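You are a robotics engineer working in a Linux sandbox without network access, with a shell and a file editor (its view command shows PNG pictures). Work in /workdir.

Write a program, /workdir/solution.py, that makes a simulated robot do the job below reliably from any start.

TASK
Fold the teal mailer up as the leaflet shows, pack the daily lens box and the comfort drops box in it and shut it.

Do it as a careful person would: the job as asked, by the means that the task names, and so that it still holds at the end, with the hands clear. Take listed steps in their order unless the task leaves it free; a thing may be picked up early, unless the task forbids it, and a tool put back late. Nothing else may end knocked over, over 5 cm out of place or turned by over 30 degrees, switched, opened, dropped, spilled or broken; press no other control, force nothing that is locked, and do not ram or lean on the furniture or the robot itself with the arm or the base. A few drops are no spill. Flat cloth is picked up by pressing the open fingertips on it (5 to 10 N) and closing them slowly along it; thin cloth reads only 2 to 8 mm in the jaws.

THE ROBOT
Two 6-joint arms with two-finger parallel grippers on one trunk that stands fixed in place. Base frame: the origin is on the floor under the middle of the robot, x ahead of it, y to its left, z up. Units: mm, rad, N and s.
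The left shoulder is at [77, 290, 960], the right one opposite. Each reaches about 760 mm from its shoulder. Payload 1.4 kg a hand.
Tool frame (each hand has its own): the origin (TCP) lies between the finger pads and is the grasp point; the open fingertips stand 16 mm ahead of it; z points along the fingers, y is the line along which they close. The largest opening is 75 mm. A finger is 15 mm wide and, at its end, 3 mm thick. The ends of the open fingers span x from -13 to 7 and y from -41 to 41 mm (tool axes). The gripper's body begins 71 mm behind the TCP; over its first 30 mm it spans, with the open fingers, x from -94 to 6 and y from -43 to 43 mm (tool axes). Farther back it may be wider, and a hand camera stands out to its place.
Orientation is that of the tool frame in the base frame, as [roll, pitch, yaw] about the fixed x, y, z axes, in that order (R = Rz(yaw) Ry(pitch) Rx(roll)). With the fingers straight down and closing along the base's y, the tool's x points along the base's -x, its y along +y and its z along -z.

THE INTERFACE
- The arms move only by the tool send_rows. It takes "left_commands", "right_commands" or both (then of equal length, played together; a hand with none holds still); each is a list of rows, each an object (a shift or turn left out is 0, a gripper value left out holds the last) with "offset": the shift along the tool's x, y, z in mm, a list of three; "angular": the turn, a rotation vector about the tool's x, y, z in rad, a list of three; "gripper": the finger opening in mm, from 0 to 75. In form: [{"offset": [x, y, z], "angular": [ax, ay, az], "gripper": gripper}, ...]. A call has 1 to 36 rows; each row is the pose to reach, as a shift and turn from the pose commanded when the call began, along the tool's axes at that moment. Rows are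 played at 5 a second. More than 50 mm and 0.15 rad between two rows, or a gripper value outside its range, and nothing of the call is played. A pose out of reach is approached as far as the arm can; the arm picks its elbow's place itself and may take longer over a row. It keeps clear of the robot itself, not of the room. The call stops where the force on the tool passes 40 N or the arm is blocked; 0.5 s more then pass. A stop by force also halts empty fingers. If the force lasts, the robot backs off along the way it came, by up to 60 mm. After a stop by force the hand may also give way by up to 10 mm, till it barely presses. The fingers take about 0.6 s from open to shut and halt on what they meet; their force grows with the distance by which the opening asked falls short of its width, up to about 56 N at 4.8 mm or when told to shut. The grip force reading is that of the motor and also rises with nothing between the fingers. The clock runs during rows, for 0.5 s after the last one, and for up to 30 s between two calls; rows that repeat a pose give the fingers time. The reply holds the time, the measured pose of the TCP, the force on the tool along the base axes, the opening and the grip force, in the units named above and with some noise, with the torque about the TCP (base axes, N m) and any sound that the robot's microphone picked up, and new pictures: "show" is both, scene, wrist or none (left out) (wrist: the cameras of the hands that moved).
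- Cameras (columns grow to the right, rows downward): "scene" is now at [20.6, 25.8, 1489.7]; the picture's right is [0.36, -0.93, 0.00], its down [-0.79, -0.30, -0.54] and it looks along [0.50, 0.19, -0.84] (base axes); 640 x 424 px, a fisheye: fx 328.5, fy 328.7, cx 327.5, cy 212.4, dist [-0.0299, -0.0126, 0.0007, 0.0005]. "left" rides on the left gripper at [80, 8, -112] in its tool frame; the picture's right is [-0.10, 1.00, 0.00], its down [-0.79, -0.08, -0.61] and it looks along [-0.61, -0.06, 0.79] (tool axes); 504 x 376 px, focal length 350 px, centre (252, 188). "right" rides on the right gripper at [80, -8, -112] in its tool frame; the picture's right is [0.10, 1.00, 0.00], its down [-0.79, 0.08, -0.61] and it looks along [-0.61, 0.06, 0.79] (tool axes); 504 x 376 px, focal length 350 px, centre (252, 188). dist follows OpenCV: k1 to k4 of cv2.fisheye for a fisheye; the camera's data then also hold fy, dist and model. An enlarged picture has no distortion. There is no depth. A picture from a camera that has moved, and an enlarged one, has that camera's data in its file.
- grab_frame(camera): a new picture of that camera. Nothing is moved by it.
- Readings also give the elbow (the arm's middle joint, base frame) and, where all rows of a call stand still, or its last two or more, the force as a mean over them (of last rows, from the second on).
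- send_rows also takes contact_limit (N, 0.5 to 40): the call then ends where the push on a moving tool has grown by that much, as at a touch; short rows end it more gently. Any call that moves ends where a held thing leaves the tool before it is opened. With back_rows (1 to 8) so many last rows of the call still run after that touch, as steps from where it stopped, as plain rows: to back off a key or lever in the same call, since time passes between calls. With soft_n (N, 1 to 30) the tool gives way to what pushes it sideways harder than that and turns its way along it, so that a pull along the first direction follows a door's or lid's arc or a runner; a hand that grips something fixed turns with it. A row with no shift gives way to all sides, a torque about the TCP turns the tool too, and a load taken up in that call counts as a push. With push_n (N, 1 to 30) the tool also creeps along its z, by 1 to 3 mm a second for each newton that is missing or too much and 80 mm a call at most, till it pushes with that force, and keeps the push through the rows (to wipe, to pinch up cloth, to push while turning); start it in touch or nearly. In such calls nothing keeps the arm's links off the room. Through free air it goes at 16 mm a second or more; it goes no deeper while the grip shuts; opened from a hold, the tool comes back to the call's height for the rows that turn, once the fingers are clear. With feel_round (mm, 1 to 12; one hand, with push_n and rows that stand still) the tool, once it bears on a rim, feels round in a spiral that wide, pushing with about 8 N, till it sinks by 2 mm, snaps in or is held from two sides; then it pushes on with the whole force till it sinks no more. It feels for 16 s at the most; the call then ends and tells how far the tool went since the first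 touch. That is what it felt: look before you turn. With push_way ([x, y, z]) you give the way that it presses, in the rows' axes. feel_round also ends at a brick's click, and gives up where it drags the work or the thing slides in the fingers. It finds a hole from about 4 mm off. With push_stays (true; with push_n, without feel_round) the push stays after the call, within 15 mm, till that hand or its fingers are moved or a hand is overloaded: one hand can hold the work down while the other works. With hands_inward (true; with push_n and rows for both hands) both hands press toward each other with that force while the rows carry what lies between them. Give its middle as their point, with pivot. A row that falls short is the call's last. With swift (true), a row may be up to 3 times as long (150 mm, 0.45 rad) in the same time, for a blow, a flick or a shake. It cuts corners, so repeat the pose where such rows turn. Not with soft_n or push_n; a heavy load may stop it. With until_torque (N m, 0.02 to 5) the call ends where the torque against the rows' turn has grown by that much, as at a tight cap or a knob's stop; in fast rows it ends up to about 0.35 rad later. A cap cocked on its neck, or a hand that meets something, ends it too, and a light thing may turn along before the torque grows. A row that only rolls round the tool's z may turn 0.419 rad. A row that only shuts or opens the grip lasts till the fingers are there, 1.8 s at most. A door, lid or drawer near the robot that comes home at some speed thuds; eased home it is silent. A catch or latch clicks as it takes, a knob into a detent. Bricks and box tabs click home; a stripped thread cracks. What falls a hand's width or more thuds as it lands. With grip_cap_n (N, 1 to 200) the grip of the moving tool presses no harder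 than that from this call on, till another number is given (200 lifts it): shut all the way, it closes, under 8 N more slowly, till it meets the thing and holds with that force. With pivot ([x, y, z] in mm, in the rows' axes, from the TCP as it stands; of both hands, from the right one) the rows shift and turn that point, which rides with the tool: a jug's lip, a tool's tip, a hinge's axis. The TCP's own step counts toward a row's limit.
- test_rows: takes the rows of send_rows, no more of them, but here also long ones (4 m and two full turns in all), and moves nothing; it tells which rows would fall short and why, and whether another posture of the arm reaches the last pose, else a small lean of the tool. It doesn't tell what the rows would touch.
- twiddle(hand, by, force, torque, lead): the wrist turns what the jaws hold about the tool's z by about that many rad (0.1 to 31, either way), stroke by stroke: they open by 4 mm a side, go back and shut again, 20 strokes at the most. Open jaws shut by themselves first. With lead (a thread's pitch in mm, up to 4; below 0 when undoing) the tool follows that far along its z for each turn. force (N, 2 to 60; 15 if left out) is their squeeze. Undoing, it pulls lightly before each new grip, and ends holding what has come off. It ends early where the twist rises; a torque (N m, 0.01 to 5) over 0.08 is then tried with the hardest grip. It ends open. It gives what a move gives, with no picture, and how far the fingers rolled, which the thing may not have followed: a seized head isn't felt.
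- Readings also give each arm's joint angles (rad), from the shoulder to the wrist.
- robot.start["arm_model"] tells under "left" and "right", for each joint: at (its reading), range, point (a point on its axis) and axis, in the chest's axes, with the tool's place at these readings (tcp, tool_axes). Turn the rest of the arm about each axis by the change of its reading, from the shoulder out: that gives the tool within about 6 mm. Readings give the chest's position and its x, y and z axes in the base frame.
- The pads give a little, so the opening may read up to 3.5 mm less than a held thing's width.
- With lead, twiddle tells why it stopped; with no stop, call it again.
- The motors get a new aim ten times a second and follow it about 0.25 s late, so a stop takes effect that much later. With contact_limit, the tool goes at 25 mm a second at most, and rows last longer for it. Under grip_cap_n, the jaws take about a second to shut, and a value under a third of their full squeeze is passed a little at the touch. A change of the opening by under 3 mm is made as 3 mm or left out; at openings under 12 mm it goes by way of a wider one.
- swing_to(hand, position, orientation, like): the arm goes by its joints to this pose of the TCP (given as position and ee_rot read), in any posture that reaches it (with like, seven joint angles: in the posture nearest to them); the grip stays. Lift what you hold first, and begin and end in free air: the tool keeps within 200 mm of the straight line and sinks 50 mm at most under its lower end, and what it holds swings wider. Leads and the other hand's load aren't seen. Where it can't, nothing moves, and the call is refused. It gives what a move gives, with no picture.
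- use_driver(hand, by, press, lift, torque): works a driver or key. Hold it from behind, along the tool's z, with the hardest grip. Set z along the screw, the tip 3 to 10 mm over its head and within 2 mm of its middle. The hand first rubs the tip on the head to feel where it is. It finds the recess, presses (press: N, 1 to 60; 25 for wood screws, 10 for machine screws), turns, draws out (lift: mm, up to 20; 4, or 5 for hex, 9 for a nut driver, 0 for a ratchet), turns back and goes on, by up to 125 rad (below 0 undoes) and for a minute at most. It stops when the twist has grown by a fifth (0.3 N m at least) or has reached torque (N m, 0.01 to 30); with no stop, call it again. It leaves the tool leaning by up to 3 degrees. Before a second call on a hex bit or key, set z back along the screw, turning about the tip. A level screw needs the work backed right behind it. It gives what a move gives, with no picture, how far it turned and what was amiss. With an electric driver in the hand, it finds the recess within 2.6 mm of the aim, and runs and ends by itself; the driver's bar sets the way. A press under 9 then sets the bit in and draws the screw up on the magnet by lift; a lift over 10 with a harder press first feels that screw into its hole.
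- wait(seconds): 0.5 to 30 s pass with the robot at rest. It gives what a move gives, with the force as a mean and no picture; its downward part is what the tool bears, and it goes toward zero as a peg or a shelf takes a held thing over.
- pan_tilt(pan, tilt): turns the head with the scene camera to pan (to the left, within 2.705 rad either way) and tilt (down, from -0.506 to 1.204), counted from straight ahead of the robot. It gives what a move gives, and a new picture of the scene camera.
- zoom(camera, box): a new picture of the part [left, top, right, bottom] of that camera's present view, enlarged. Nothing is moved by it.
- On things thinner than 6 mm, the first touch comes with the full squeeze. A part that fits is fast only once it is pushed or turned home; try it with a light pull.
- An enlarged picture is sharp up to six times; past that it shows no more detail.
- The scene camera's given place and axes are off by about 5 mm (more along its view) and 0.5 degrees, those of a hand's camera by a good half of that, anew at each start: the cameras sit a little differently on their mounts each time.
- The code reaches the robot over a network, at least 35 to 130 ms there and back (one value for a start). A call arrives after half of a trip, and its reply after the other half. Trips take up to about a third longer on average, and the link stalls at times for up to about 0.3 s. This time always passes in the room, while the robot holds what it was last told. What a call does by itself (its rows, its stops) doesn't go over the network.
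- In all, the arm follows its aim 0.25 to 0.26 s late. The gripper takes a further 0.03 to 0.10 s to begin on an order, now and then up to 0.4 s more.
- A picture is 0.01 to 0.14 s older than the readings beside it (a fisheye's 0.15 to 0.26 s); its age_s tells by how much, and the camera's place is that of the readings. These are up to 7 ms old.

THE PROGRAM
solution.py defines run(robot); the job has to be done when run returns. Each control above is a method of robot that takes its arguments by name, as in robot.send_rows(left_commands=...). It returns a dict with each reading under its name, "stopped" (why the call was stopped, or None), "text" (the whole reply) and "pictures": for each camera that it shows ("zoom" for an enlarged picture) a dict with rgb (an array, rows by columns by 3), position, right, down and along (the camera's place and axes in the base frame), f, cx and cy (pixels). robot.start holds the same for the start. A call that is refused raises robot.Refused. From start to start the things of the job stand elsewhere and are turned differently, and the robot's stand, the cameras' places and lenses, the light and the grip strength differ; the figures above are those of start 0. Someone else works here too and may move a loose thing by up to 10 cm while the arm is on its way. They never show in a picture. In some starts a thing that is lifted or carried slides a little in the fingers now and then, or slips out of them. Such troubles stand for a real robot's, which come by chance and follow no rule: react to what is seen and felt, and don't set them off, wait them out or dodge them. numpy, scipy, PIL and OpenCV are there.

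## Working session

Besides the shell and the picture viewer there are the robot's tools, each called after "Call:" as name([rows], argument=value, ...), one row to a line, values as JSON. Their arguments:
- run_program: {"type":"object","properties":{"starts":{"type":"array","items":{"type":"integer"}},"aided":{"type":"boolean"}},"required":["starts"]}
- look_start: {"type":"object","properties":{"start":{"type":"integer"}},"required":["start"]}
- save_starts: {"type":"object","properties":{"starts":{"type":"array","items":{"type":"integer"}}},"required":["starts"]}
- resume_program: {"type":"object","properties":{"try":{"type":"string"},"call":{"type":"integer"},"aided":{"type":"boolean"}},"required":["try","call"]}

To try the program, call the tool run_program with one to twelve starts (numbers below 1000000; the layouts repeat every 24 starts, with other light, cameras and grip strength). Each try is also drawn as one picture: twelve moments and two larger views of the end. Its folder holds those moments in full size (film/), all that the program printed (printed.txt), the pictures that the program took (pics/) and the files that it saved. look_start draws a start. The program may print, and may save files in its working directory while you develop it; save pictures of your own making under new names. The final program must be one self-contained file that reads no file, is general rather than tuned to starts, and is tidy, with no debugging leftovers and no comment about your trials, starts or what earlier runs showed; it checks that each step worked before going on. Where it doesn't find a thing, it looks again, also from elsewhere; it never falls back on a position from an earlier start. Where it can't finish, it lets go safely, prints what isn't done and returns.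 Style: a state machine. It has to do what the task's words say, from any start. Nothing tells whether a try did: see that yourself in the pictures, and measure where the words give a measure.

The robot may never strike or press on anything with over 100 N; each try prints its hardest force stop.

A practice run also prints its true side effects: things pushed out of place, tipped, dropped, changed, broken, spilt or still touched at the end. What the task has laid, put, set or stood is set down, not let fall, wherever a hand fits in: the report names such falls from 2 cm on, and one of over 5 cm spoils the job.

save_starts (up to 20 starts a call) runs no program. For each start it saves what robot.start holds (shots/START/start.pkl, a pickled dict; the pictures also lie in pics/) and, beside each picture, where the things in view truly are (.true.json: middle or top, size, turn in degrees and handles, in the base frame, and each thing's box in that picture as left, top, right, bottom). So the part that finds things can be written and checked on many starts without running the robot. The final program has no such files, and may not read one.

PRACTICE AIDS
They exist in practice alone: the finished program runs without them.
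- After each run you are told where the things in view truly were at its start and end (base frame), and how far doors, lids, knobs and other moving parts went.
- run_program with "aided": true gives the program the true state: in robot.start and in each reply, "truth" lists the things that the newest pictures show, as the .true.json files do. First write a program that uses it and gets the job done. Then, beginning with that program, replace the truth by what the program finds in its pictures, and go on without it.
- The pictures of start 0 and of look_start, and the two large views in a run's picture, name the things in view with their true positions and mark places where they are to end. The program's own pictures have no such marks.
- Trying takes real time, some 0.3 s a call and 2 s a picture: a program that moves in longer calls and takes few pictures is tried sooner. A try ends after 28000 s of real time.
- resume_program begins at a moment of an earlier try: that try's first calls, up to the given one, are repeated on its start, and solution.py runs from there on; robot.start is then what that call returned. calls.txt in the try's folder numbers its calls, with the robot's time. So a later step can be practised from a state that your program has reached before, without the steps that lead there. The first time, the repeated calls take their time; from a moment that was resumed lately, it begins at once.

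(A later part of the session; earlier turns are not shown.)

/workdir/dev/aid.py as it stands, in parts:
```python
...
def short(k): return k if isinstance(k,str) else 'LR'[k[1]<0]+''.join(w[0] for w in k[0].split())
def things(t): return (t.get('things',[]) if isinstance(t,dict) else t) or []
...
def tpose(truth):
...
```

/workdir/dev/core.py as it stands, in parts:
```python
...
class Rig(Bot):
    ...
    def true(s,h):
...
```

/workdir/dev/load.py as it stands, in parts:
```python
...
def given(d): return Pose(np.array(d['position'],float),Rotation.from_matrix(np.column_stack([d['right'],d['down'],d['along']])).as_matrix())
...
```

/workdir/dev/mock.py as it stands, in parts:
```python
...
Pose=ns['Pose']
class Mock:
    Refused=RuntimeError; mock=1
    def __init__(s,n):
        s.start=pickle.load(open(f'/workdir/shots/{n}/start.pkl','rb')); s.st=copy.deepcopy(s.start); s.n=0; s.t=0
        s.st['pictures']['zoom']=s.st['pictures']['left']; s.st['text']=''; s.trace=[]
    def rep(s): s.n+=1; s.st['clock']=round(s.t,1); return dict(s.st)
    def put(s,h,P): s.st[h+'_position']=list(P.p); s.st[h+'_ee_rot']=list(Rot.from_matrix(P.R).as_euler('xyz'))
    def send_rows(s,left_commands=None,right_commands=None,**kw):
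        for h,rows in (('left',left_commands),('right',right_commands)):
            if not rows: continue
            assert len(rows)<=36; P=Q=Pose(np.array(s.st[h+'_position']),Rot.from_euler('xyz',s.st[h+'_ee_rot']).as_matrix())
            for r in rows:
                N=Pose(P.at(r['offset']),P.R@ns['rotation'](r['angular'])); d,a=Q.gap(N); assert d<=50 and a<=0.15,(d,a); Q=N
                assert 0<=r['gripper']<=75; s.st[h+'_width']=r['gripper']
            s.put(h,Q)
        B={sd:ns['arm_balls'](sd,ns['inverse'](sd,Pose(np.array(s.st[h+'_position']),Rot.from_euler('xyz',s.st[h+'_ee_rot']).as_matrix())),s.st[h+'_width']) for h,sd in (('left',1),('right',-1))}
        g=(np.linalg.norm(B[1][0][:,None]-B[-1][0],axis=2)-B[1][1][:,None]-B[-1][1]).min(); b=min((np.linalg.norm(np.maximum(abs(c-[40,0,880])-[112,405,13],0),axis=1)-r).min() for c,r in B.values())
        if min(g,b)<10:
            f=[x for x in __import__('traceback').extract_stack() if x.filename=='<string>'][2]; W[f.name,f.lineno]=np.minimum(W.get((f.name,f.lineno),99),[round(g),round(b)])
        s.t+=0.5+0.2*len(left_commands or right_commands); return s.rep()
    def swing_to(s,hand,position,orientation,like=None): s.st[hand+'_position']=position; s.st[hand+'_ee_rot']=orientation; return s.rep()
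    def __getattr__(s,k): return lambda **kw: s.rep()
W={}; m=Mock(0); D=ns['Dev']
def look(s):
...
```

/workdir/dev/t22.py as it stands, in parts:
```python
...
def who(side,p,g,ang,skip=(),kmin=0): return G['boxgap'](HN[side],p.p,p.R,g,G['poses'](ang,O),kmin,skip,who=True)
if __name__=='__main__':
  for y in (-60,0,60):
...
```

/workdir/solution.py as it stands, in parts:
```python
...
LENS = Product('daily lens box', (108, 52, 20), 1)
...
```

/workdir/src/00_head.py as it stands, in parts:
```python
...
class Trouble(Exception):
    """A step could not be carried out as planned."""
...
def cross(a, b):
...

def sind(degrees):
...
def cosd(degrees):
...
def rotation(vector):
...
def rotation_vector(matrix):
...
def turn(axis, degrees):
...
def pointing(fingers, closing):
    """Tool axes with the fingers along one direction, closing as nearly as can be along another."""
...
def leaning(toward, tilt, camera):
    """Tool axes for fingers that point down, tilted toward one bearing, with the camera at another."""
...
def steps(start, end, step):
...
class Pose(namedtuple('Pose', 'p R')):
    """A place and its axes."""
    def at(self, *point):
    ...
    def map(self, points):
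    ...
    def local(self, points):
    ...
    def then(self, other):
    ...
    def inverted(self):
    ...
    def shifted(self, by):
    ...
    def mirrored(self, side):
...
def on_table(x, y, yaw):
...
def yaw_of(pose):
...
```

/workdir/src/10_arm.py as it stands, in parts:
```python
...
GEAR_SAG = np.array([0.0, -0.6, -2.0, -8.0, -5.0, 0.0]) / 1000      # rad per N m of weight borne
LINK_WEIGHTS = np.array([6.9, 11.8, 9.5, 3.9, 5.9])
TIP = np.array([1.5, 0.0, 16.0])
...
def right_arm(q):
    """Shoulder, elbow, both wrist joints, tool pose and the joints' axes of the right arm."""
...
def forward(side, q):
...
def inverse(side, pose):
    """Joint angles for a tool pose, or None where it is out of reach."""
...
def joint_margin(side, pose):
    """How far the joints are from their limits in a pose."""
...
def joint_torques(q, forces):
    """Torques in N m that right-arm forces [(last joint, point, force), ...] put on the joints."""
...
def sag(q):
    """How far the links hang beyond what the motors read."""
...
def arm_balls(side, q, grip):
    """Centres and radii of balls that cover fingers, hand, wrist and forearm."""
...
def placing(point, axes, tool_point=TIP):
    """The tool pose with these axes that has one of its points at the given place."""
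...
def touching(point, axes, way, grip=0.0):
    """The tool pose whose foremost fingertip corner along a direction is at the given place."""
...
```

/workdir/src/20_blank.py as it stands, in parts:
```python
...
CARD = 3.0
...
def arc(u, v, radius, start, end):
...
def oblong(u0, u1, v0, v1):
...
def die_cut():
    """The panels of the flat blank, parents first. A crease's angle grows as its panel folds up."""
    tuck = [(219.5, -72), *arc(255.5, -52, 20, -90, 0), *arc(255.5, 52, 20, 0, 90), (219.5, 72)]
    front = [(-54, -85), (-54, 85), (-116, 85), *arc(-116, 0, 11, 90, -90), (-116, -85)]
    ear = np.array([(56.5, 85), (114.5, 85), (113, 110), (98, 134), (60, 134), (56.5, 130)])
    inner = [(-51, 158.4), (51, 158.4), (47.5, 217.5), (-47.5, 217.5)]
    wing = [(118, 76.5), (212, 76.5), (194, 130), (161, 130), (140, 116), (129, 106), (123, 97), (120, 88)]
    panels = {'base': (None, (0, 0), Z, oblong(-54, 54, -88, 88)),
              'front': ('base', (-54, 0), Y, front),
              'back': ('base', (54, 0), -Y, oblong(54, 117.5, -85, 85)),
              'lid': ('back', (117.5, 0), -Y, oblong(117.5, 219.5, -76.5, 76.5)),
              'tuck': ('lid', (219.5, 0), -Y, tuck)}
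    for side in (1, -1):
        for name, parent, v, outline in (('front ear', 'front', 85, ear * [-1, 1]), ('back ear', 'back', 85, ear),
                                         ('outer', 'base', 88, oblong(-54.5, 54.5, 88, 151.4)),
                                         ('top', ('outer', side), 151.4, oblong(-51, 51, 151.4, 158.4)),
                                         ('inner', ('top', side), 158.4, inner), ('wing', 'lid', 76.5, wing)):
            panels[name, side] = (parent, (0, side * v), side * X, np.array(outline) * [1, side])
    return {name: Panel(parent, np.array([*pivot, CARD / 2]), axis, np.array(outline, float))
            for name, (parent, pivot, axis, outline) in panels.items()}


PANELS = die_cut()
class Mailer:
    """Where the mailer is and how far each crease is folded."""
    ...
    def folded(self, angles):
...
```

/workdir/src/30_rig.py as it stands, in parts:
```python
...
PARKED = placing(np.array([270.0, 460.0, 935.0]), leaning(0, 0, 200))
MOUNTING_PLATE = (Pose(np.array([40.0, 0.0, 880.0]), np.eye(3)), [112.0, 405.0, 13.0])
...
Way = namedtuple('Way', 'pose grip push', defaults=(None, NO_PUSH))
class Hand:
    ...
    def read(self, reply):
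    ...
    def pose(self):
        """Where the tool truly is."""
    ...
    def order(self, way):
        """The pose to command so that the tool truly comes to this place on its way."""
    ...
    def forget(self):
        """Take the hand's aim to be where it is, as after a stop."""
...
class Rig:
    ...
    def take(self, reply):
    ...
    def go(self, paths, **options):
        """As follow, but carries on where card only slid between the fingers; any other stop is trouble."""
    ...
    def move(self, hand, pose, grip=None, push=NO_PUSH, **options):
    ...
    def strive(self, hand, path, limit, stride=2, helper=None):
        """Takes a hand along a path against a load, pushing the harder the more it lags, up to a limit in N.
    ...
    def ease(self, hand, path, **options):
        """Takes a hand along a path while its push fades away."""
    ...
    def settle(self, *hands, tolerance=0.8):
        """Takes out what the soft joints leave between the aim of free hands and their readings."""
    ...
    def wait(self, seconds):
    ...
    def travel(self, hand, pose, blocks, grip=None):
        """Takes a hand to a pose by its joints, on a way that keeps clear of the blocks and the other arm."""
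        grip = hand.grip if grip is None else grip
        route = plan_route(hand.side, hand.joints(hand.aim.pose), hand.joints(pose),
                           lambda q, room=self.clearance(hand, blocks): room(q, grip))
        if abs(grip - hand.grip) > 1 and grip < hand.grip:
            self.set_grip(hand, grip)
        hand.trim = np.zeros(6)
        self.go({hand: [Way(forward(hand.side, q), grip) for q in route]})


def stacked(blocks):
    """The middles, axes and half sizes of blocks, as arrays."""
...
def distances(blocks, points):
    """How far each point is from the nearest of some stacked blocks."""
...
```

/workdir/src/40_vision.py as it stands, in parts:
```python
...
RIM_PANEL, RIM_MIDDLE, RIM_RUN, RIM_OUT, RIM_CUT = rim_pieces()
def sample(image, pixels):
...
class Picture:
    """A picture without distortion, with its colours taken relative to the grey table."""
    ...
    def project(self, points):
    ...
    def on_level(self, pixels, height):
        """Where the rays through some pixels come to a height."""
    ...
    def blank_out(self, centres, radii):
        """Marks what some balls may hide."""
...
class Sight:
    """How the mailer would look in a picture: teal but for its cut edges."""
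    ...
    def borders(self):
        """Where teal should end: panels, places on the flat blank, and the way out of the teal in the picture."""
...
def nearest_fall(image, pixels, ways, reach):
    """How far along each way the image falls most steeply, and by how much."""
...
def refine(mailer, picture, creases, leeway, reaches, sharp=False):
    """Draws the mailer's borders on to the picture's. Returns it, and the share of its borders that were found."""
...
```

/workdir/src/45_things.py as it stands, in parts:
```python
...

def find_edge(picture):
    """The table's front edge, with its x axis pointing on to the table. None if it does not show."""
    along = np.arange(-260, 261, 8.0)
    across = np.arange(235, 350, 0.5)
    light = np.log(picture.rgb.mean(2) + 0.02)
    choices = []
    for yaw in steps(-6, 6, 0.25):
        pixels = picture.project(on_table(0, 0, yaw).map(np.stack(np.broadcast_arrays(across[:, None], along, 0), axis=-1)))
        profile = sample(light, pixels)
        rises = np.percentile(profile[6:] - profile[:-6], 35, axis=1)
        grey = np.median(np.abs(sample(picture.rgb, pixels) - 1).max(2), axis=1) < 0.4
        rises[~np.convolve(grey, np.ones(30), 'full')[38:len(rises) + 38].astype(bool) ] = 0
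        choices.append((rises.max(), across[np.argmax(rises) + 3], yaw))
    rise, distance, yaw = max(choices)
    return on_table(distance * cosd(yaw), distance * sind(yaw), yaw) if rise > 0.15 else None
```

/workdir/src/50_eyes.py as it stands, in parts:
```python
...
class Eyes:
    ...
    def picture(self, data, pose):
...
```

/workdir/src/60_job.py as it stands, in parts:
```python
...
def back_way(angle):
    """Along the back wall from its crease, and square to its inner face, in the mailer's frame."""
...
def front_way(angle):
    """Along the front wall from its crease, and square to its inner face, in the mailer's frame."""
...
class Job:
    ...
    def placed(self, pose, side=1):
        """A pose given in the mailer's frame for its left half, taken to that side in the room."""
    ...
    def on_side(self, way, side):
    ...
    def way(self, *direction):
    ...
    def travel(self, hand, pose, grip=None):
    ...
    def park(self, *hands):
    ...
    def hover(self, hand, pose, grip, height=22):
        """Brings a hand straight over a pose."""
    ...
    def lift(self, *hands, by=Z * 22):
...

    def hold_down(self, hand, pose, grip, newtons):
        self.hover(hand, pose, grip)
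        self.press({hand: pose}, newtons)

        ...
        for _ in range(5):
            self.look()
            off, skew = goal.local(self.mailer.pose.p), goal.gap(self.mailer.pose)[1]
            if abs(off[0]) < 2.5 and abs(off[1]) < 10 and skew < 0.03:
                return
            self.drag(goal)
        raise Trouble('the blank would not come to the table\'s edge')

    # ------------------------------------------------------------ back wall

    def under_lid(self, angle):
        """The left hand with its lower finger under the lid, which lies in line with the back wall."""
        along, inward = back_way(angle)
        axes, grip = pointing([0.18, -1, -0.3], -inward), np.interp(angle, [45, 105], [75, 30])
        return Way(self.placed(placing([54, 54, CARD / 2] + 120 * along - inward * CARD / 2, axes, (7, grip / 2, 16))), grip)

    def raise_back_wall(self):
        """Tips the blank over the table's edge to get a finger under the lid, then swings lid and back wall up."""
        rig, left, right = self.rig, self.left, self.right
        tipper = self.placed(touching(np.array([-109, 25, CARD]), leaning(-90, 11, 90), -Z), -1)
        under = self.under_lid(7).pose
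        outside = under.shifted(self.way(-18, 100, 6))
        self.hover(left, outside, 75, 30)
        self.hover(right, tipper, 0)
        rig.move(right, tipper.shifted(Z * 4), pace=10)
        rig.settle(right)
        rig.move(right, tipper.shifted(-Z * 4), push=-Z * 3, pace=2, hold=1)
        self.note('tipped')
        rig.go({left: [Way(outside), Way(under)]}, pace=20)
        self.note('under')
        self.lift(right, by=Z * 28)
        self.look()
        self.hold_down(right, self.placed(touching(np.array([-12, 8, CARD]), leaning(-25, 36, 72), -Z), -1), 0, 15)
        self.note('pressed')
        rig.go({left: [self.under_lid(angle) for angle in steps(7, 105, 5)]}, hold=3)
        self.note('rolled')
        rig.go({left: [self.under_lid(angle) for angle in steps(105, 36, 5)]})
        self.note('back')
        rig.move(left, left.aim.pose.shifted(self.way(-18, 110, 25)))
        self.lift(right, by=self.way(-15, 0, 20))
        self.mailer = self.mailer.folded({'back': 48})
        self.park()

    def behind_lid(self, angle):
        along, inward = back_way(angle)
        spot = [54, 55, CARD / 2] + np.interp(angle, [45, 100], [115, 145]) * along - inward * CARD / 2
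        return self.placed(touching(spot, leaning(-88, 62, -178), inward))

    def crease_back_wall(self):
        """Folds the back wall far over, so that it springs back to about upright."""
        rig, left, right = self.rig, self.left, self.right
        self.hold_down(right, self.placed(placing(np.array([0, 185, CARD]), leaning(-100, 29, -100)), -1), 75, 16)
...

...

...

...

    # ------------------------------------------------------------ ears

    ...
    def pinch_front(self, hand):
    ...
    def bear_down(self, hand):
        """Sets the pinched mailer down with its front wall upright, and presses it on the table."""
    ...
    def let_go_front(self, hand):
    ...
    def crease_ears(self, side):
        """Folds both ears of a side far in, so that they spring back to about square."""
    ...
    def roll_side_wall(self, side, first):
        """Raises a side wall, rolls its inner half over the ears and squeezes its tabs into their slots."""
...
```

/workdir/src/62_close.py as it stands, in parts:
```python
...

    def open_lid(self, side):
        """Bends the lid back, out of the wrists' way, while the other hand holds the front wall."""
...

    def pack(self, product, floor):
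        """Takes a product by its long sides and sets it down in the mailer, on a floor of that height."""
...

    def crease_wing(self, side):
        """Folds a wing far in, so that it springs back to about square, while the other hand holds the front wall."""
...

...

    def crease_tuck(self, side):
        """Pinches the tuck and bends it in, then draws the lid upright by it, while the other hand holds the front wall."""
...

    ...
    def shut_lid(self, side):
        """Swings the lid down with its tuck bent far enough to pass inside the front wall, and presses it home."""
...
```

View /workdir/pics/s.png

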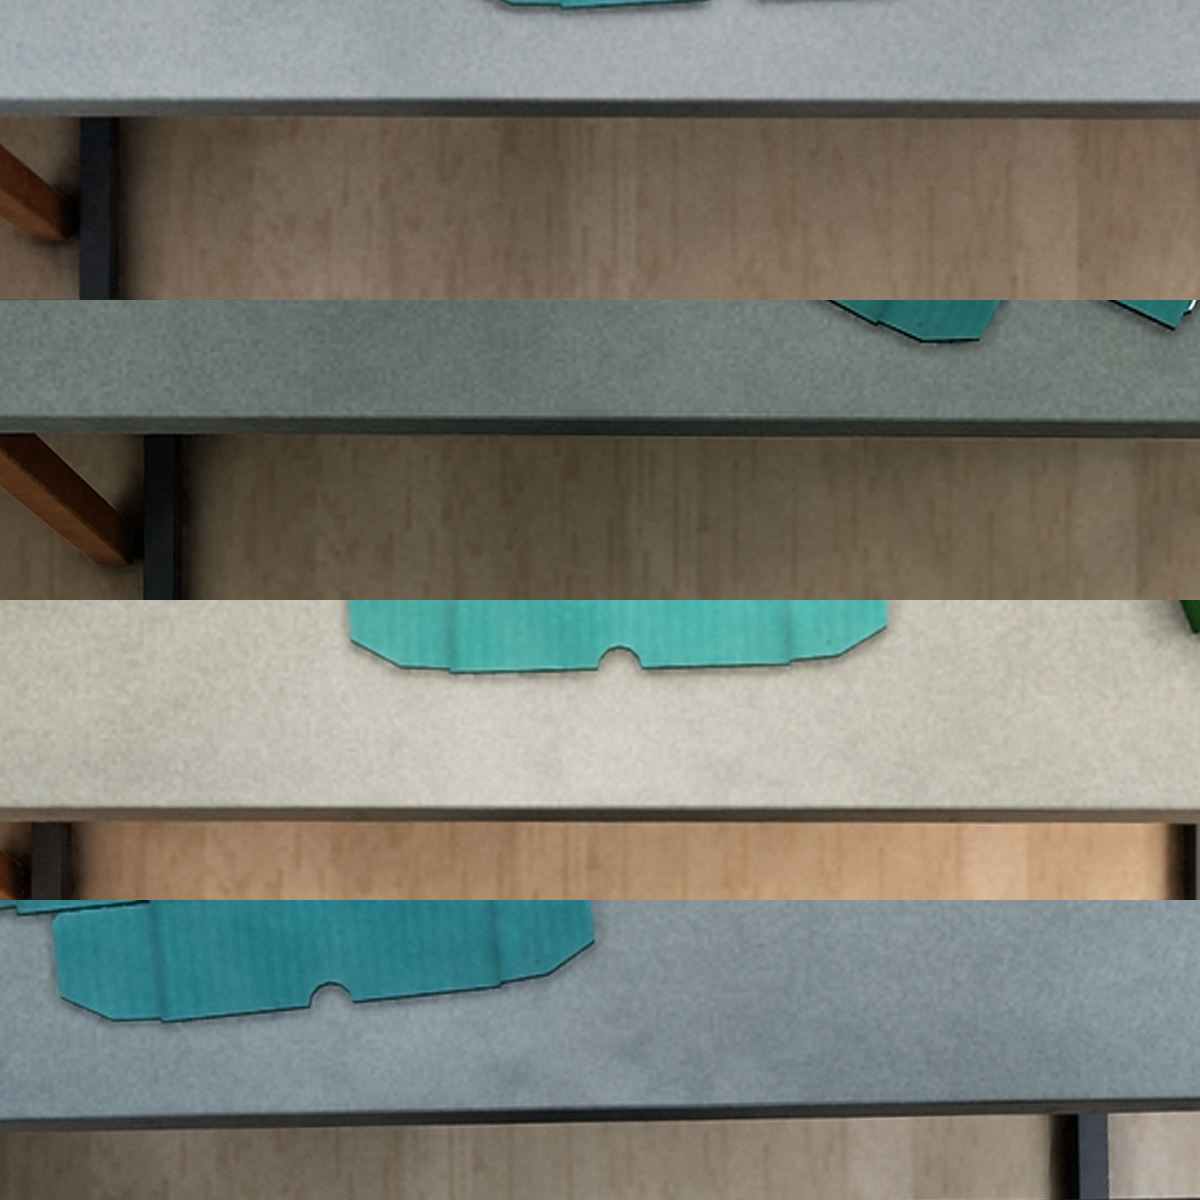

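```bash
cd /workdir; cat > dev/s4.py <<'E'
exec(open('/workdir/dev/load.py').read())
import collections
acc=collections.defaultdict(list); names=list(PANELS); data={}
for n in (0,1,4,11):
    L=pickle.load(open(f'runs/052_start{n}/survey.pkl','rb')); c=[x for x in L if 'fix' in x][0]; fix=Pose(*c['fix']); T=tpose(c['truth'])[0]
    p=Picture(c['pic'],fix.then(given(c['pic']))); m,q=refine(Mailer(T),p,[],(20,20,.5,.3,.3,10),(16,10,6,4,3,3)); data[n]=[]
    k=0
    for x in L:
        if x['tag'] not in('left','right','test'): continue
        if x['tag']=='test': sd=1 if np.linalg.norm(x['hands'][1][0][0]-PARKED.p)>40 else -1
        else: sd=1 if x['tag']=='left' else -1
        q=inverse(sd,Pose(*x['hands'][sd][0])); o,mt=c['cal'][sd]; P=forward(sd,q+o+sag(q)).then(Pose(*mt)); p=Picture(x['pic'],P)
        p.blank_out(*arm_balls(sd,q+o+sag(q),0))
        s,sh=refine(m,p,[],(25,25,20,4,4,4),(10,6,4,3,3),True)
        pa,pl,w=Sight(s,p).borders(); px=p.project(s.pose.map(pl)); g,f=nearest_fall(3*p.tint,px,w,4)
        loc=s.pose.local(p.on_level(px+w*g[:,None],0)*0+s.pose.map(pl))
        a=p.pose.p; r=np.append((px+w*g[:,None]-p.centre)/p.f,np.ones((len(px),1)),1)@p.pose.R.T@s.pose.R; e=s.pose.local(a); hit=e+r*((pl[:,2]-e[2])/r[:,2])[:,None]
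        data[n].append(dict(tag=x['tag'],sd=sd,q=q,cam=tuple(s.pose.inverted().then(P)),pl=pl[f>.25],px=(px+w*g[:,None])[f>.25],w=w[f>.25],share=sh,mount0=tuple(Pose(*x['hands'][sd][0]).inverted().then(given(x['pic']))),blank=tuple(m.pose),T=tuple(T)))
        for i in np.where(f>0.25)[0]:
            j=np.argmin(np.linalg.norm(RIM_MIDDLE[:,:2]-pl[i,:2],axis=1)+9*(RIM_PANEL!=pa[i])); o_=RIM_OUT[j]
            acc[short(names[pa[i]]),int(round(np.degrees(np.arctan2(o_[1],o_[0]))/45)*45)].append((hit[i]-pl[i])@o_)
for k,v in sorted(acc.items()):
    if len(v)>150: print(k,len(v),round(np.median(v),2),end=' | ')
pickle.dump(data,open('dev/cal52.pkl','wb'))
E
python3 dev/s4.py
```

```text
('Lbe', 0) 234 -1.01 | ('Lbe', 45) 283 -0.59 | ('Lbe', 90) 322 0.18 | ('Lfe', 0) 197 -0.34 | ('Li', 0) 504 -0.12 | ('Li', 90) 494 0.24 | ('Li', 180) 249 -0.09 | ('Lo', 0) 215 0.19 | ('Lo', 180) 295 0.18 | ('Lw', 0) 472 0.41 | ('Lw', 90) 363 0.17 | ('Lw', 135) 558 -1.4 | ('Lw', 180) 164 -1.08 | ('Rbe', -90) 305 0.03 | ('Rbe', -45) 249 -0.56 | ('Rbe', 0) 223 -1.08 | ('Rfe', -90) 164 0.04 | ('Rfe', 0) 155 -0.41 | ('Ri', -180) 287 -0.01 | ('Ri', -90) 543 0.25 | ('Ri', 0) 460 -0.12 | ('Ro', -180) 285 0.16 | ('Ro', 0) 232 0.23 | ('Rw', -180) 166 -1.07 | ('Rw', -135) 472 -1.38 | ('Rw', -90) 321 0.16 | ('Rw', 0) 467 0.38 | ('front', 180) 938 0.06 | ('tuck', -90) 402 -0.06 | ('tuck', 0) 827 0.01 | ('tuck', 90) 374 -0.1 | 
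```

```bash
cd /workdir; cat > dev/s5.py <<'E'
exec(open('/workdir/dev/load.py').read())
np.set_printoptions(precision=2)
data=pickle.load(open('dev/cal52.pkl','rb'))
def grav(q):
    points, tool, _ = right_arm(q); places = [*points, tool.at(-40, 0, -90)]
    return -joint_torques(q, [(min(i + 1, 5), p, -Z * w) for i, (p, w) in enumerate(zip(places, LINK_WEIGHTS))])
for n in data:
    for v in data[n]: v['g']=grav(v['q'])
spread=np.array([*([0.03]*6+[3]*3+[0.006]*3)*2,8,8,0.6])
def mis(x,ex,V):
    rows=[]
    for v in V:
        y=x[0 if v['sd']>0 else 12:]; mount=Pose(y[6:9],rotation(y[9:12])).then(Pose(*v['mount0'])); B=Pose(*v['T']).then(Pose(np.array([x[24],x[25],ex[6]]),turn(Z,x[26])))
        sg=GEAR_SAG.copy(); sg[1:5]+=ex[1:5]/1000
        borne=forward(v['sd'],v['q']+y[:6]+sg*v['g']+ex[5]/1000*np.tanh(v['g']/0.15)); cam=Pose(v['cam'][0]*(1+ex[0]/100),v['cam'][1]); seen=B.then(cam).then(mount.inverted())
        rows.append([*borne.at(TIP)-seen.at(TIP),*200*rotation_vector(borne.R@seen.R.T)])
    return np.array(rows)
def fit(V,free,ex0=np.zeros(7)):
    def un(z):
        ex=ex0.copy(); ex[free]=z[27:]; return z[:27]*spread,ex
    return un(least_squares(lambda z: np.append(mis(*un(z),V),0.7*z[:27]),np.zeros(27+len(free)),loss='soft_l1').x)
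for free in ([],[0],[0,1,2,3,4],[0,1,2,3,4,5],[0,1,2,3,4,5,6]):
    print(free)
    for n,V in data.items():
        V=[v for v in V if v['share']>0.7]; x,ex=fit(V,free); r=mis(x,ex,V); t=np.array([v['tag']=='test' for v in V])
        print(' ',n,'rms',np.sqrt((r**2).mean(0)),'test mean',r[t,:3].mean(0),'ex',ex[free],'shift',x[24:])
E
python3 dev/s5.py
```

```text
[]
  0 rms [0.87 1.07 1.02 0.77 0.62 0.54] test mean [-0.76 -0.29 -0.93] ex [] shift [ 4.46 -0.58 -0.34]
  1 rms [0.93 1.13 1.2  0.75 0.5  0.5 ] test mean [-0.82 -0.6  -0.05] ex [] shift [-0.63 -7.25 -0.17]
  4 rms [1.14 1.21 1.05 0.77 0.73 0.6 ] test mean [-1.15 -0.55 -0.92] ex [] shift [-0.66 -1.16 -0.54]
  11 rms [0.84 1.41 1.01 0.77 0.61 0.57] test mean [-0.28  0.62 -0.2 ] ex [] shift [-1.8   7.98  1.04]
[0]
  0 rms [0.87 1.07 0.88 0.76 0.64 0.52] test mean [-0.67 -0.27 -0.42] ex [0.83] shift [ 4.53 -0.69 -0.36]
  1 rms [0.94 1.1  1.11 0.75 0.5  0.49] test mean [-0.54 -0.56  0.45] ex [0.74] shift [-0.82 -6.88 -0.15]
  4 rms [1.12 1.25 0.84 0.73 0.78 0.61] test mean [-0.9  -0.53 -0.2 ] ex [1.27] shift [-0.19 -1.43 -0.57]
  11 rms [0.8  1.42 0.97 0.76 0.61 0.57] test mean [-0.2   0.64  0.15] ex [0.54] shift [-1.76  7.93  1.04]
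[0, 1, 2, 3, 4]
  0 rms [0.72 1.07 0.78 0.47 0.51 0.53] test mean [-0.16 -0.34 -0.32] ex [ 0.38  0.94 -3.28  0.68 21.84] shift [ 5.13 -0.42 -0.34]
  1 rms [0.92 1.11 1.02 0.72 0.5  0.5 ] test mean [-0.53 -0.65  0.19] ex [ 0.88  0.37  1.01 -5.41  2.3 ] shift [-0.25 -5.96 -0.12]
  4 rms [0.94 1.27 0.82 0.66 0.67 0.59] test mean [-0.36 -0.56 -0.07] ex [ 0.68  1.19 -3.95  5.39 15.33] shift [-0.44 -1.43 -0.58]
  11 rms [0.81 1.43 0.95 0.69 0.59 0.56] test mean [-0.24  0.64  0.08] ex [ 0.63  0.29  0.59 -1.31  6.77] shift [-1.25  7.67  1.03]
[0, 1, 2, 3, 4, 5]
  0 rms [0.62 1.01 0.79 0.4  0.55 0.53] test mean [-0.11 -0.3  -0.32] ex [ 0.51  0.99 -2.73  7.38 38.36 -4.37] shift [ 4.89 -0.34 -0.35]
  1 rms [0.94 1.06 1.03 0.71 0.46 0.5 ] test mean [-0.61 -0.6   0.27] ex [ 0.94  0.4   1.03  0.05 17.63 -3.69] shift [-0.43 -5.53 -0.09]
  4 rms [0.9  1.18 0.83 0.59 0.77 0.57] test mean [-0.42 -0.54 -0.12] ex [ 0.77  1.22 -2.98 12.93 34.49 -5.17] shift [-0.86 -1.38 -0.58]
  11 rms [0.8  1.44 0.96 0.69 0.6  0.56] test mean [-0.24  0.64  0.08] ex [ 0.62  0.3   0.55 -2.33  4.94  0.5 ] shift [-1.26  7.71  1.03]
[0, 1, 2, 3, 4, 5, 6]
  0 rms [0.56 1.05 0.79 0.41 0.52 0.54] test mean [ 0.06 -0.31 -0.42] ex [ 0.61  0.73 -1.89  6.74 39.14 -4.26  1.72] shift [ 4.47 -0.23 -0.34]
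  1 rms [0.89 1.1  1.01 0.71 0.4  0.51] test mean [-0.45 -0.65  0.04] ex [ 1.02  0.15  1.69 -0.38 18.16 -3.42  1.92] shift [-0.99 -5.79 -0.08]
  4 rms [0.76 1.24 0.83 0.56 0.69 0.57] test mean [-0.08 -0.52 -0.46] ex [ 1.16  0.49 -0.66 11.57 37.59 -5.06  4.51] shift [-1.75 -1.31 -0.55]
  11 rms [0.77 1.45 0.92 0.69 0.59 0.57] test mean [-0.09  0.73 -0.07] ex [ 0.72 -0.02  1.47 -3.23  6.08  0.51  1.9 ] shift [-1.64  7.41  1.  ]
```

```bash
cd /workdir; cat > dev/s6.py <<'E'
exec(open('/workdir/dev/s5.py').read().split('for free in')[0])
for n,V in data.items():
    last={}
    for v in V:
        if v['tag']=='test' and not last.get(('t',v['sd'])): last['t',v['sd']]=1; last.pop(v['sd'],None)
        v['d']=v['q']-last.get(v['sd'],inverse(v['sd'],PARKED.mirrored(v['sd']))); last[v['sd']]=v['q']
    V=[v for v in V if v['share']>0.7]; ex=np.zeros(7); ex[0]=0.75; x,ex=fit(V,[],ex); r=mis(x,ex,V)
    A=[]
    for v,e in zip(V,r):
        q=v['q']; J=np.array([np.append((forward(v['sd'],q+1e-3*np.eye(6)[j]).at(TIP)-forward(v['sd'],q).at(TIP)),200*rotation_vector(forward(v['sd'],q+1e-3*np.eye(6)[j]).R@forward(v['sd'],q).R.T)) for j in range(6)]).T
        A.append(-np.linalg.solve(J,e))
    A=np.array(A); D=np.tanh(np.array([v['d'] for v in V])/0.02); G=np.tanh(np.array([v['g'] for v in V])/0.05)
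    print(n,'sd mrad',A.std(0),'vs dir',np.array([np.polyfit(D[:,j],A[:,j],1)[0] for j in range(6)]),'corr',np.array([np.corrcoef(D[:,j],A[:,j])[0,1] for j in range(6)]))
E
python3 dev/s6.py
```

```text
0 sd mrad [3.49 4.55 7.22 5.48 4.82 4.41] vs dir [ 1.43 -1.13 -1.45 -0.56  2.73 -0.52] corr [ 0.39 -0.24 -0.19 -0.1   0.56 -0.1 ]
1 sd mrad [ 3.4   7.32 13.55  9.59  3.89  3.73] vs dir [ 0.32  1.28 -3.54 -1.72  0.19 -1.32] corr [ 0.09  0.17 -0.26 -0.18  0.05 -0.29]
4 sd mrad [4.12 5.29 9.07 8.38 4.74 5.29] vs dir [ 1.19 -0.67 -0.63 -2.23  2.03 -0.65] corr [ 0.28 -0.12 -0.07 -0.25  0.43 -0.1 ]
11 sd mrad [4.74 6.16 8.89 6.83 5.05 5.44] vs dir [ 0.96 -1.16 -0.94 -1.61  1.35 -0.95] corr [ 0.19 -0.19 -0.1  -0.21  0.27 -0.15]
```

```bash
cd /workdir; python3 - <<'E'
s=open('src/20_blank.py').read()
a=s.index("    tuck = ["); b=s.index("    panels = {")
s=s[:a]+'''    tuck = [(219.5, -72.5), *arc(257.5, -52.5, 20, -90, 0), *arc(257.5, 52.5, 20, 0, 90), (219.5, 72.5)]
    front = [(-54, -85), (-54, 85), (-117, 85), *arc(-117, 0, 11, 90, -90), (-117, -85)]
    ear = np.array([(57.2, 85), (114.8, 85), (112.6, 110), (98.4, 135), (60.5, 135), (57.2, 131)])
    inner = [(-51.3, 158.4), (51.3, 158.4), (47.8, 219.3), (-47.8, 219.3)]
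    wing = [(120, 76.5), (214, 76.5), (195.8, 131.1), (162.8, 131.1), (142, 116), (131, 106), (125, 97), (122, 88)]
'''+s[b:]
s=s.replace("oblong(-54.5, 54.5, 88, 151.4)","oblong(-55, 55, 88, 151.4)")
open('src/20_blank.py','w').write(s)
E
cat > dev/s7.py <<'E'
exec(open('/workdir/dev/load.py').read())
for n in range(12):
    S=pickle.load(open(f'shots/{n}/start.pkl','rb')); c=S['pictures']['scene']
    T=things(json.load(open(glob.glob(f'shots/{n}/pics/*scene*.true.json')[0])))
    # undistort
    f=330; g=np.mgrid[0:640,0:800]; rays=np.stack([(g[1]-400)/f,(g[0]-320)/f,g[0]*0+1.],-1); r=np.hypot(rays[...,0],rays[...,1])+1e-9; t=np.arctan(r); k=c['dist']; td=t*(1+k[0]*t**2+k[1]*t**4+k[2]*t**6+k[3]*t**8)
    im=cv2.remap(c['rgb'],(c['cx']+c['f']*td*rays[...,0]/r).astype(np.float32),(c['cy']+c['fy']*td*rays[...,1]/r).astype(np.float32),cv2.INTER_CUBIC)
    p=Picture(dict(rgb=im,f=f,cx=400,cy=320),given(c)); e=find_edge(p)
    M=tpose(T)[0]
    print(n,None if e is None else (round(e.p[0]),yaw_of(e).round(1)),'M',None if M is None else (M.p[:2],round(yaw_of(M))),[(t['name'][:5],t['centre'][:2],round(t['yaw'])) for t in T if 'mailer' not in t['name'] or 'leaf' in t['name']])
E
python3 dev/s7.py
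```

```text
Traceback (most recent call last):
  File "/workdir/dev/s7.py", line 8, in <module>
    p=Picture(dict(rgb=im,f=f,cx=400,cy=320),given(c)); e=find_edge(p)
                                                          ~~~~~~~~~^^^
  File "<string>", line 871, in find_edge
IndexError: boolean index did not match indexed array along axis 0; size of axis is 224 but size of corresponding boolean axis is 221
```

```bash
cd /workdir; python3 - <<'E'
s=open('src/45_things.py').read()
a=s.index("def find_edge")
s=s[:a]+'''def find_edge(picture):
    """The table's front edge, where its dark side gives way to its top, with x pointing inward. None if it does not show."""
    across, along = np.arange(205, 360, 0.5), np.arange(-260, 261, 8.0)
    grid = np.stack(np.broadcast_arrays(across[:, None], along, 0), axis=-1)
    light, choices = np.log(picture.rgb.mean(2) + 0.02), []
    for yaw in steps(-8, 8, 0.25):
        profiles = sample(light, picture.project(on_table(0, 0, yaw).map(grid)))
        rises = np.percentile(profiles[6:] - profiles[:-6], 35, axis=1)
        choices.append((rises.max(), across[np.argmax(rises) + 3], yaw))
    rise, distance, yaw = max(choices)
    return on_table(distance * cosd(yaw), distance * sind(yaw), yaw) if rise > 0.1 else None
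'''
open('src/45_things.py','w').write(s)
E
python3 dev/s7.py
```

```text
0 (289, np.float64(0.0)) M (array([461., -58.]), 4) [('daily', [450.0, 282.0], 140), ('comfo', [468.0, -362.0], -164), ('maili', [617.0, -518.0], 155)]Traceback (most recent call last):
  File "/workdir/dev/s7.py", line 10, in <module>
    print(n,None if e is None else (round(e.p[0]),yaw_of(e).round(1)),'M',None if M is None else (M.p[:2],round(yaw_of(M))),[(t['name'][:5],t['centre'][:2],round(t['yaw'])) for t in T if 'mailer' not in t['name'] or 'leaf' in t['name']])
                                                                                                                                                                  ~^^^^^^^
KeyError: 'yaw'
```

```bash
cd /workdir; sed -i "s/round(t\['yaw'\]))/round(t.get('yaw',0)))/; s/t\['centre'\]\[:2\],/*map(int,t['centre'][:2]),/; s/yaw_of(e).round(1)/float(yaw_of(e).round(1))/; s/(M.p\[:2\],/(*map(int,M.p[:2]),/" dev/s7.py; python3 dev/s7.py
```

```text
0 (289, 0.0) M (461, -58, 4) [('daily', 450, 282, 140), ('comfo', 468, -362, -164), ('maili', 617, -518, 155)]
1 None M (483, -112, -28) [('daily', 498, 208, 85), ('comfo', 438, -487, -11), ('orang', 652, 337, 0)]
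2 (251, 0.2) M (457, 23, -4) [('daily', 405, 359, 152), ('comfo', 406, -357, 90)]
3 (243, 0.2) M (421, -84, 4) [('daily', 383, 257, -1), ('comfo', 427, -413, 107)]
4 (249, 0.2) M (429, -5, 2) [('daily', 433, 316, 20), ('comfo', 380, -301, 22)]
5 (245, 0.2) M (431, 53, 5) [('daily', 380, 353, 109), ('comfo', 424, -321, -175)]
6 (299, 0.2) M (476, 39, 15) [('daily', 433, 411, 13), ('comfo', 473, -291, -51)]
7 (305, 0.2) M (460, -26, -12) [('daily', 481, 321, 100), ('comfo', 492, -336, 144)]
8 (256, 0.0) M (415, -24, 10) [('daily', 404, 331, -46), ('comfo', 390, -366, -41)]
9 (239, 0.5) M (433, 83, 2) [('daily', 435, 349, 10), ('comfo', 412, -283, -123)]
10 (297, 0.2) M (473, -134, 4) [('daily', 481, 179, -64), ('comfo', 479, -438, -124)]
11 (246, -0.2) M (413, 138, 5) [('daily', 445, 401, 125), ('comfo', 424, -233, -119)]
```

```bash
cd /workdir; tar czf backup/src_052.tgz src dev; python3 - <<'E'
s=open('src/60_job.py').read()
a=s.index("    # ------------------------------------------------------------ back wall"); b=s.index("    # ------------------------------------------------------------ ears")
s=s[:a]+'''    # ------------------------------------------------------------ back wall

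    def under_lid(self, side, angle):
        """The hand of that side with its lower finger under the lid, which lies in line with the back wall."""
        along, inward = back_way(angle)
        axes, grip = pointing([0.18, -1, -0.3], -inward), np.interp(angle, [45, 105], [75, 30])
        return self.on_side(Way(placing([54, 54, CARD / 2] + 120 * along - inward * CARD / 2, axes, (7, grip / 2, 16)), grip), side)

    def raise_back_wall(self, side):
        """Tips the blank over the table's edge to get a finger under the lid, then swings lid and back wall up."""
        rig, worker, helper = self.rig, self.rig.hands[side], self.rig.hands[-side]
        tipper = self.placed(touching(np.array([-109, 25, CARD]), leaning(-90, 11, 90), -Z), -side)
        under = self.under_lid(side, 7).pose
        outside = under.shifted(self.way(-18, 100 * side, 6))
        self.hover(worker, outside, 75, 30)
        self.hover(helper, tipper, 0)
        self.confirm()
        rig.move(helper, tipper.shifted(Z * 4), pace=10)
        rig.settle(helper)
        rig.move(helper, tipper.shifted(-Z * 4), push=-Z * 3, pace=2, hold=1)
        self.note('tipped')
        rig.go({worker: [Way(outside), Way(under)]}, pace=20)
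        self.lift(helper, by=Z * 28)
        self.expect({'back': 7})
        self.look()
        if self.mailer.angles['back'] < 2:
            raise Trouble('the finger did not get under the lid')
        self.hold_down(helper, self.placed(touching(np.array([-12, 8, CARD]), leaning(-25, 36, 72), -Z), -side), 0, 15)
        rig.go({worker: [self.under_lid(side, angle) for angle in steps(7, 105, 5)]}, hold=3)
        self.note('rolled')
        self.expect({'back': 48})
        rig.go({worker: [self.under_lid(side, angle) for angle in steps(105, 36, 5)]})
        rig.move(worker, worker.aim.pose.shifted(self.way(-18, 110 * side, 25)))
        self.lift(helper, by=self.way(-15, 0, 20))

    def behind_lid(self, side, angle):
        """The hand of that side with its fingertips against the outer face of the lid."""
        along, inward = back_way(angle)
        spot = [54, 55, CARD / 2] + np.interp(angle, [45, 100], [115, 145]) * along - inward * CARD / 2
        return self.placed(touching(spot, leaning(-88, 62, -178), inward), side)

    def crease_back_wall(self, side):
        """Folds the back wall far over, so that it springs back to about upright."""
        rig, worker, holder = self.rig, self.rig.hands[side], self.rig.hands[-side]
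        self.hold_down(holder, self.placed(placing(np.array([0, 185, CARD]), leaning(-100, 29, -100)), -side), 75, 16, confirm=True)
        start = self.mailer.angles['back'] - 18
        self.travel(worker, self.behind_lid(side, start).shifted(self.way(0, 100 * side, 0)), 0)
        rig.move(worker, self.behind_lid(side, start), pace=25)
        rig.go({worker: [Way(self.behind_lid(side, angle)) for angle in steps(start, 147, 5)]})
        self.note('over')
        self.expect({'back': 81})
        rig.wait(12)
        rig.go({worker: [Way(self.behind_lid(side, angle)) for angle in steps(147, 68, 5)]})
        rig.move(worker, worker.aim.pose.shifted(self.way(10, 100 * side, 30)))
        self.lift(holder)

    # ------------------------------------------------------------ front wall

    def outside_front(self, side, angle, push=0.0):
        """The hand of that side astride the front wall, its near finger against the wall's outer face."""
        tilt, lean, grip, depth = (np.interp(angle, [30, 60, 90, 120, 145], row) for row in (
            [30, 28, 20, 15, 10], [25, 30, 34, 36, 36], [75, 75, 50, 30, 30], [18, 18, 14, 10, 9]))
        along, inward = front_way(angle)
        down = X * sind(tilt) - Z * cosd(tilt)
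        axes = pointing(down * cosd(lean) - Y * sind(lean), cross(down, Y))
        rim = [-54, 22, CARD / 2] + 62 * along - inward * CARD / 2
        tip = rim + depth * (down if angle < 90 - tilt else -along)
        return self.on_side(Way(placing(tip, axes, (7, -grip / 2, 16)), grip, inward * push), side)

    def crease_front_wall(self, side):
        """Hooks the overhanging front wall and folds it far over, so that it springs back to about upright."""
        rig, worker, holder = self.rig, self.rig.hands[side], self.rig.hands[-side]
        self.hold_down(holder, self.placed(touching(np.array([17, 36, CARD]), leaning(-110, 39, 75), -Z), -side), 0, 25, confirm=True)
        first = max(self.mailer.angles['front'] - 8, 0)
        hooked = self.outside_front(side, first).pose
        beside = hooked.shifted(self.way(-14, 0, 2))
        self.hover(worker, beside, 75, 35)
        rig.go({worker: [Way(beside), Way(hooked)]}, pace=8)
        self.note('hooked')
        self.expect({'front': 90})
        rig.go({holder: [holder.aim._replace(push=self.way(-3, 0, -25))],
                worker: [self.outside_front(side, angle, min(angle / 6, 4)) for angle in steps(first, max(first, 50), 5)]})
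        rig.strive(worker, [self.outside_front(side, angle, 5) for angle in steps(max(first, 55), 140, 5)], 13)
        rig.strive(worker, [self.outside_front(side, angle)._replace(push=self.way(2, 0, -9)) for angle in steps(143, 150, 3)], 18)
        self.note('over')
        rig.wait(8)
        rig.ease(worker, [self.outside_front(side, angle) for angle in steps(150, 140, 4)])
        rig.go({worker: [self.outside_front(side, angle) for angle in steps(135, 75, 5)]})
        self.lift(worker, by=self.way(-10, 10 * side, 45))
        self.lift(holder, by=self.way(0, -25 * side, 25))

'''+s[b:]
s=s.replace('''    def hold_down(self, hand, pose, grip, newtons):
        self.hover(hand, pose, grip)
''','''    def hold_down(self, hand, pose, grip, newtons, confirm=False):
        self.hover(hand, pose, grip)
        if confirm:
            self.confirm()
''')
open('src/60_job.py','w').write(s)
E
cat > dev/feas.py <<'E'
# kinematic feasibility of each op over mailer positions
import sys,io,contextlib
exec(open('/workdir/dev/load.py').read())
src=open('/workdir/dev/mock.py').read(); ns=globals(); Rot=Rotation; import copy
exec(src[src.index('class Mock'):src.index('W={};')].replace("if min(g,b)<10:","W['m']=np.minimum(W.get('m',99),[round(g),round(b)])\n        if 0:"))
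def hook(s,*a,**k): pass
class K(Job):
    note=look=confirm=hook
    def expect(s,a): s.mailer=s.mailer.folded(a)
    def find(s,p): return on_table(350,s.mailer.pose.p[1]+400*p.side,0)
EARS={(w+' ear',s):85 for w in('back','front') for s in(1,-1)}; SIDE=lambda s:{(n,s):90 for n in('outer','top','inner')}
B={'back':85,'front':90}; T={**B,**EARS,**SIDE(1),**SIDE(-1),'back':90}; WG={('wing',1):85,('wing',-1):85}
def held(op,s):
    def f(d): d.pinch_front(d.rig.hands[-s]); d.bear_down(d.rig.hands[-s]); getattr(d,op)(s); d.let_go_front(d.rig.hands[-s])
    return f
OPS={}
for s in (1,-1):
    OPS['raise',s]=({},lambda d,s=s:d.raise_back_wall(s)); OPS['front',s]=({'back':48},lambda d,s=s:d.crease_front_wall(s)); OPS['back',s]=({'back':48,'front':90},lambda d,s=s:d.crease_back_wall(s))
OPS['pinch',1]=({'back':48,'front':90},lambda d:(d.pinch_front(d.left),d.bear_down(d.left),d.let_go_front(d.left)))
OPS['ears',1]=(B,lambda d:d.crease_ears(1)); OPS['side1',1]=({**B,**EARS},lambda d:d.roll_side_wall(1,True)); OPS['side2',1]=({**B,**EARS,**SIDE(-1)},lambda d:d.roll_side_wall(1,False))
OPS['open',1]=(T,held('open_lid',1)); OPS['pack',1]=({**T,'lid':-14},lambda d:d.pack(LENS,3)); OPS['wing',1]=({**T,'lid':-14},held('crease_wing',1)); OPS['tuck',1]=({**T,**WG,'lid':-12},held('crease_tuck',1)); OPS['shut',1]=({**T,**WG,'lid':-4,'tuck':55},lambda d:d.shut_lid(1))
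def trial(key,x,y):
    global W; W={}; m=Mock(0); d=K(m); d.mailer=Mailer(on_table(x,y,0),OPS[key][0])
    for h in d.rig.hands.values(): m.put(h.name,h.order(Way(PARKED.mirrored(h.side)))); d.rig.take(m.rep()); h.forget()
    try:
        with contextlib.redirect_stdout(io.StringIO()): OPS[key][1](d); d.park()
        return '%3d/%3d'%tuple(W['m'])
    except Trouble as e: return ' X%-5d'%[f.lineno for f in traceback.extract_tb(e.__traceback__) if f.name not in('joints','wanted','order','follow','go','move','travel','hover','strive','ease','plan_route','lift')][-1] if 'reach' in str(e) else ' NOWAY '
if __name__=='__main__':
    xs,ys=eval(sys.argv[1]),eval(sys.argv[2])
    for key in OPS:
        if key[1]>0 and (len(sys.argv)<4 or key[0] in sys.argv[3:]):
            for x in xs: print('%-6s'%key[0],x,' '.join(trial(key,x,y) for y in ys),flush=True)
E
(python3 dev/feas.py "(325,360,395)" "(-110,-70,-35,0,35,70,110)" raise front back pinch ears > /tmp/f1.txt 2>&1 &) ; timeout 570 python3 dev/feas.py "(350,380,410)" "(-70,-35,0,35,70)" side1 side2 open pack wing tuck shut; cat /tmp/f1.txt
```

```text
side1  350  19/ 10  17/ 10  17/ 10  19/ 11  22/ 11
side1  380  24/ 35  22/ 36  23/ 36  24/ 36  27/ 36
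side1  410  29/ 64  28/ 64  28/ 64  29/ 65  31/ 65
side2  350  31/ 10  33/ 10  36/ 10  39/ 11  43/ 11
side2  380  35/ 35  37/ 36  39/ 36  43/ 36  45/ 36
side2  410  38/ 64  40/ 64  43/ 64  45/ 65  45/ 65
open   350  23/ 73  22/ 74  21/ 74  21/ 76  21/ 75
open   380  23/ 96  23/ 93  23/ 91  23/ 89  23/ 87
open   410  23/ 99  23/ 99  23/ 99  23/ 99  23/ 99
pack   350  99/ 99  99/ 99  99/ 99  99/ 99  99/ 99
pack   380  99/ 99  99/ 99  99/ 99  99/ 99  99/ 99
pack   410  X1357   99/ 99  99/ 99  99/ 99  99/ 99
wing   350  57/ 74  54/ 74  52/ 74  52/ 74  51/ 74
wing   380  58/ 99  56/ 99  54/ 99  53/ 99  52/ 99
wing   410  60/ 99  58/ 99  56/ 99  54/ 99  X1380 
tuck   350  X1402   X1403   91/ 70  90/ 72  90/ 75
raise  325  43/  0  44/  1  44/  2  45/  2  45/  3  46/  3  47/  4
raise  360  46/ 32  45/ 33  45/ 33  46/ 33  46/ 33  46/ 34  47/ 34
raise  395  47/ 53  47/ 55  46/ 56  47/ 58  47/ 59  47/ 60  X1089 
front  325  24/-25  26/-26  29/-26  32/-26  36/-26  39/-27  41/-27
front  360  25/  3  27/  3  29/  3  32/  3  35/  3  37/  3  40/  3
front  395  26/ 37  27/ 37  29/ 37  32/ 37  35/ 37  37/ 37  39/ 36
back   325  99/  6  99/  6  99/  6  99/  6  99/  6  99/  6  99/  6
back   360  99/ 41  99/ 41  99/ 41  99/ 41  99/ 41  99/ 41  X1121 
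back   395  99/ 76  99/ 76  99/ 76  99/ 76  X1121   X1121   X1121 
pinch  325  99/ 55  99/ 54  99/ 53  99/ 52  99/ 52  99/ 51  99/ 51
pinch  360  99/ 89  99/ 88  99/ 87  99/ 86  99/ 86  99/ 86  99/ 86
pinch  395  99/ 99  99/ 99  99/ 99  99/ 99  99/ 99  99/ 99  99/ 99
ears   325  82/  4  85/  4  88/  3  90/  4  X1209   92/  3  X1208 
ears   360  81/ 29  84/ 30  87/ 32  89/ 35  91/ 38  92/ 38  X1208 
ears   395  80/ 51  83/ 51  86/ 53  88/ 58  90/ 64  91/ 73  X1208 Traceback (most recent call last):
  File "/workdir/dev/feas.py", line 33, in <module>
    for x in xs: print('%-6s'%key[0],x,' '.join(trial(key,x,y) for y in ys),flush=True)
                                       ~~~~~~~~^^^^^^^^^^^^^^^^^^^^^^^^^^^^
  File "/workdir/dev/feas.py", line 33, in <genexpr>
    for x in xs: print('%-6s'%key[0],x,' '.join(trial(key,x,y) for y in ys),flush=True)
                                                ~~~~~^^^^^^^^^
  File "/workdir/dev/feas.py", line 26, in trial
    with contextlib.redirect_stdout(io.StringIO()): OPS[key][1](d); d.park()
                                                    ~~~~~~~~~~~^^^
  File "/workdir/dev/feas.py", line 14, in f
    def f(d): d.pinch_front(d.rig.hands[-s]); d.bear_down(d.rig.hands[-s]); getattr(d,op)(s); d.let_go_front(d.rig.hands[-s])
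                                                                            ~~~~~~~~~~~~~^^^
  File "<string>", line 1402, in crease_tuck
  File "<string>", line 1022, in travel
  File "<string>", line 546, in travel
  File "<string>", line 468, in go
  File "<string>", line 462, in follow
  File "<string>", line 436, in play
  File "<string>", line 16, in send_rows
  File "<string>", line 213, in arm_balls
  File "<string>", line 152, in right_arm
TypeError: 'NoneType' object is not subscriptable
```

```bash
cd /workdir; cat > dev/s8.py <<'E'
exec(open('/workdir/dev/load.py').read())
def room(pose,grip,side=1):
    q=inverse(side,pose)
    if q is None: return '  X  '
    c,r=arm_balls(side,q,grip); return '%3d/%.1f'%((distances(stacked([MOUNTING_PLATE]),c)-r).min(),joint_margin(side,pose))
for x in (326,338):
  for lean in (15,25,40,55,65,72):
    out=[]
    for tilt in (8,12,16,20,25,30,40):
        along, inward = front_way(0); down = X * sind(tilt) - Z * cosd(tilt)
        axes = pointing(down * cosd(lean) - Y * sind(lean), cross(down, Y)); rim = [-54, 22, CARD / 2] + 62 * along - inward * CARD / 2
        P=on_table(x,0,0).then(placing(rim+18*down-8*X,axes,(7,-37.5,16))); out.append(room(P,75))
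    print(x,lean,out)
E
python3 dev/s8.py
```

```text
326 15 [' 25/0.8', ' 14/0.8', '  3/0.7', ' -7/0.7', '-19/0.7', '-28/0.7', '-38/0.6']
326 25 [' 25/0.6', ' 14/0.6', '  3/0.6', ' -7/0.5', '-20/0.5', '-29/0.5', '-40/0.4']
326 40 [' 24/0.4', ' 13/0.4', '  2/0.4', ' -8/0.3', '-22/0.3', '-35/0.3', '-41/0.2']
326 55 [' -6/0.3', '-11/0.3', '-15/0.2', '-19/0.2', '-23/0.1', '  X  ', '  X  ']
326 65 ['-25/0.0', '  X  ', '  X  ', '  X  ', '  X  ', '  X  ', '  X  ']
326 72 ['  X  ', '  X  ', '  X  ', '  X  ', '  X  ', '  X  ', '  X  ']
338 15 [' 37/0.8', ' 25/0.8', ' 14/0.8', '  2/0.7', '-11/0.7', '-24/0.7', '-38/0.6']
338 25 [' 37/0.7', ' 25/0.6', ' 14/0.6', '  2/0.6', '-11/0.5', '-25/0.5', '-40/0.4']
338 40 [' 33/0.5', ' 25/0.4', ' 14/0.4', '  3/0.3', '-10/0.3', '-23/0.3', '-41/0.2']
338 55 ['  2/0.3', ' -5/0.3', '-12/0.3', '-16/0.2', '-22/0.1', '-27/0.0', '  X  ']
338 65 ['-13/0.1', '-22/0.0', '  X  ', '  X  ', '  X  ', '  X  ', '  X  ']
338 72 ['  X  ', '  X  ', '  X  ', '  X  ', '  X  ', '  X  ', '  X  ']
```

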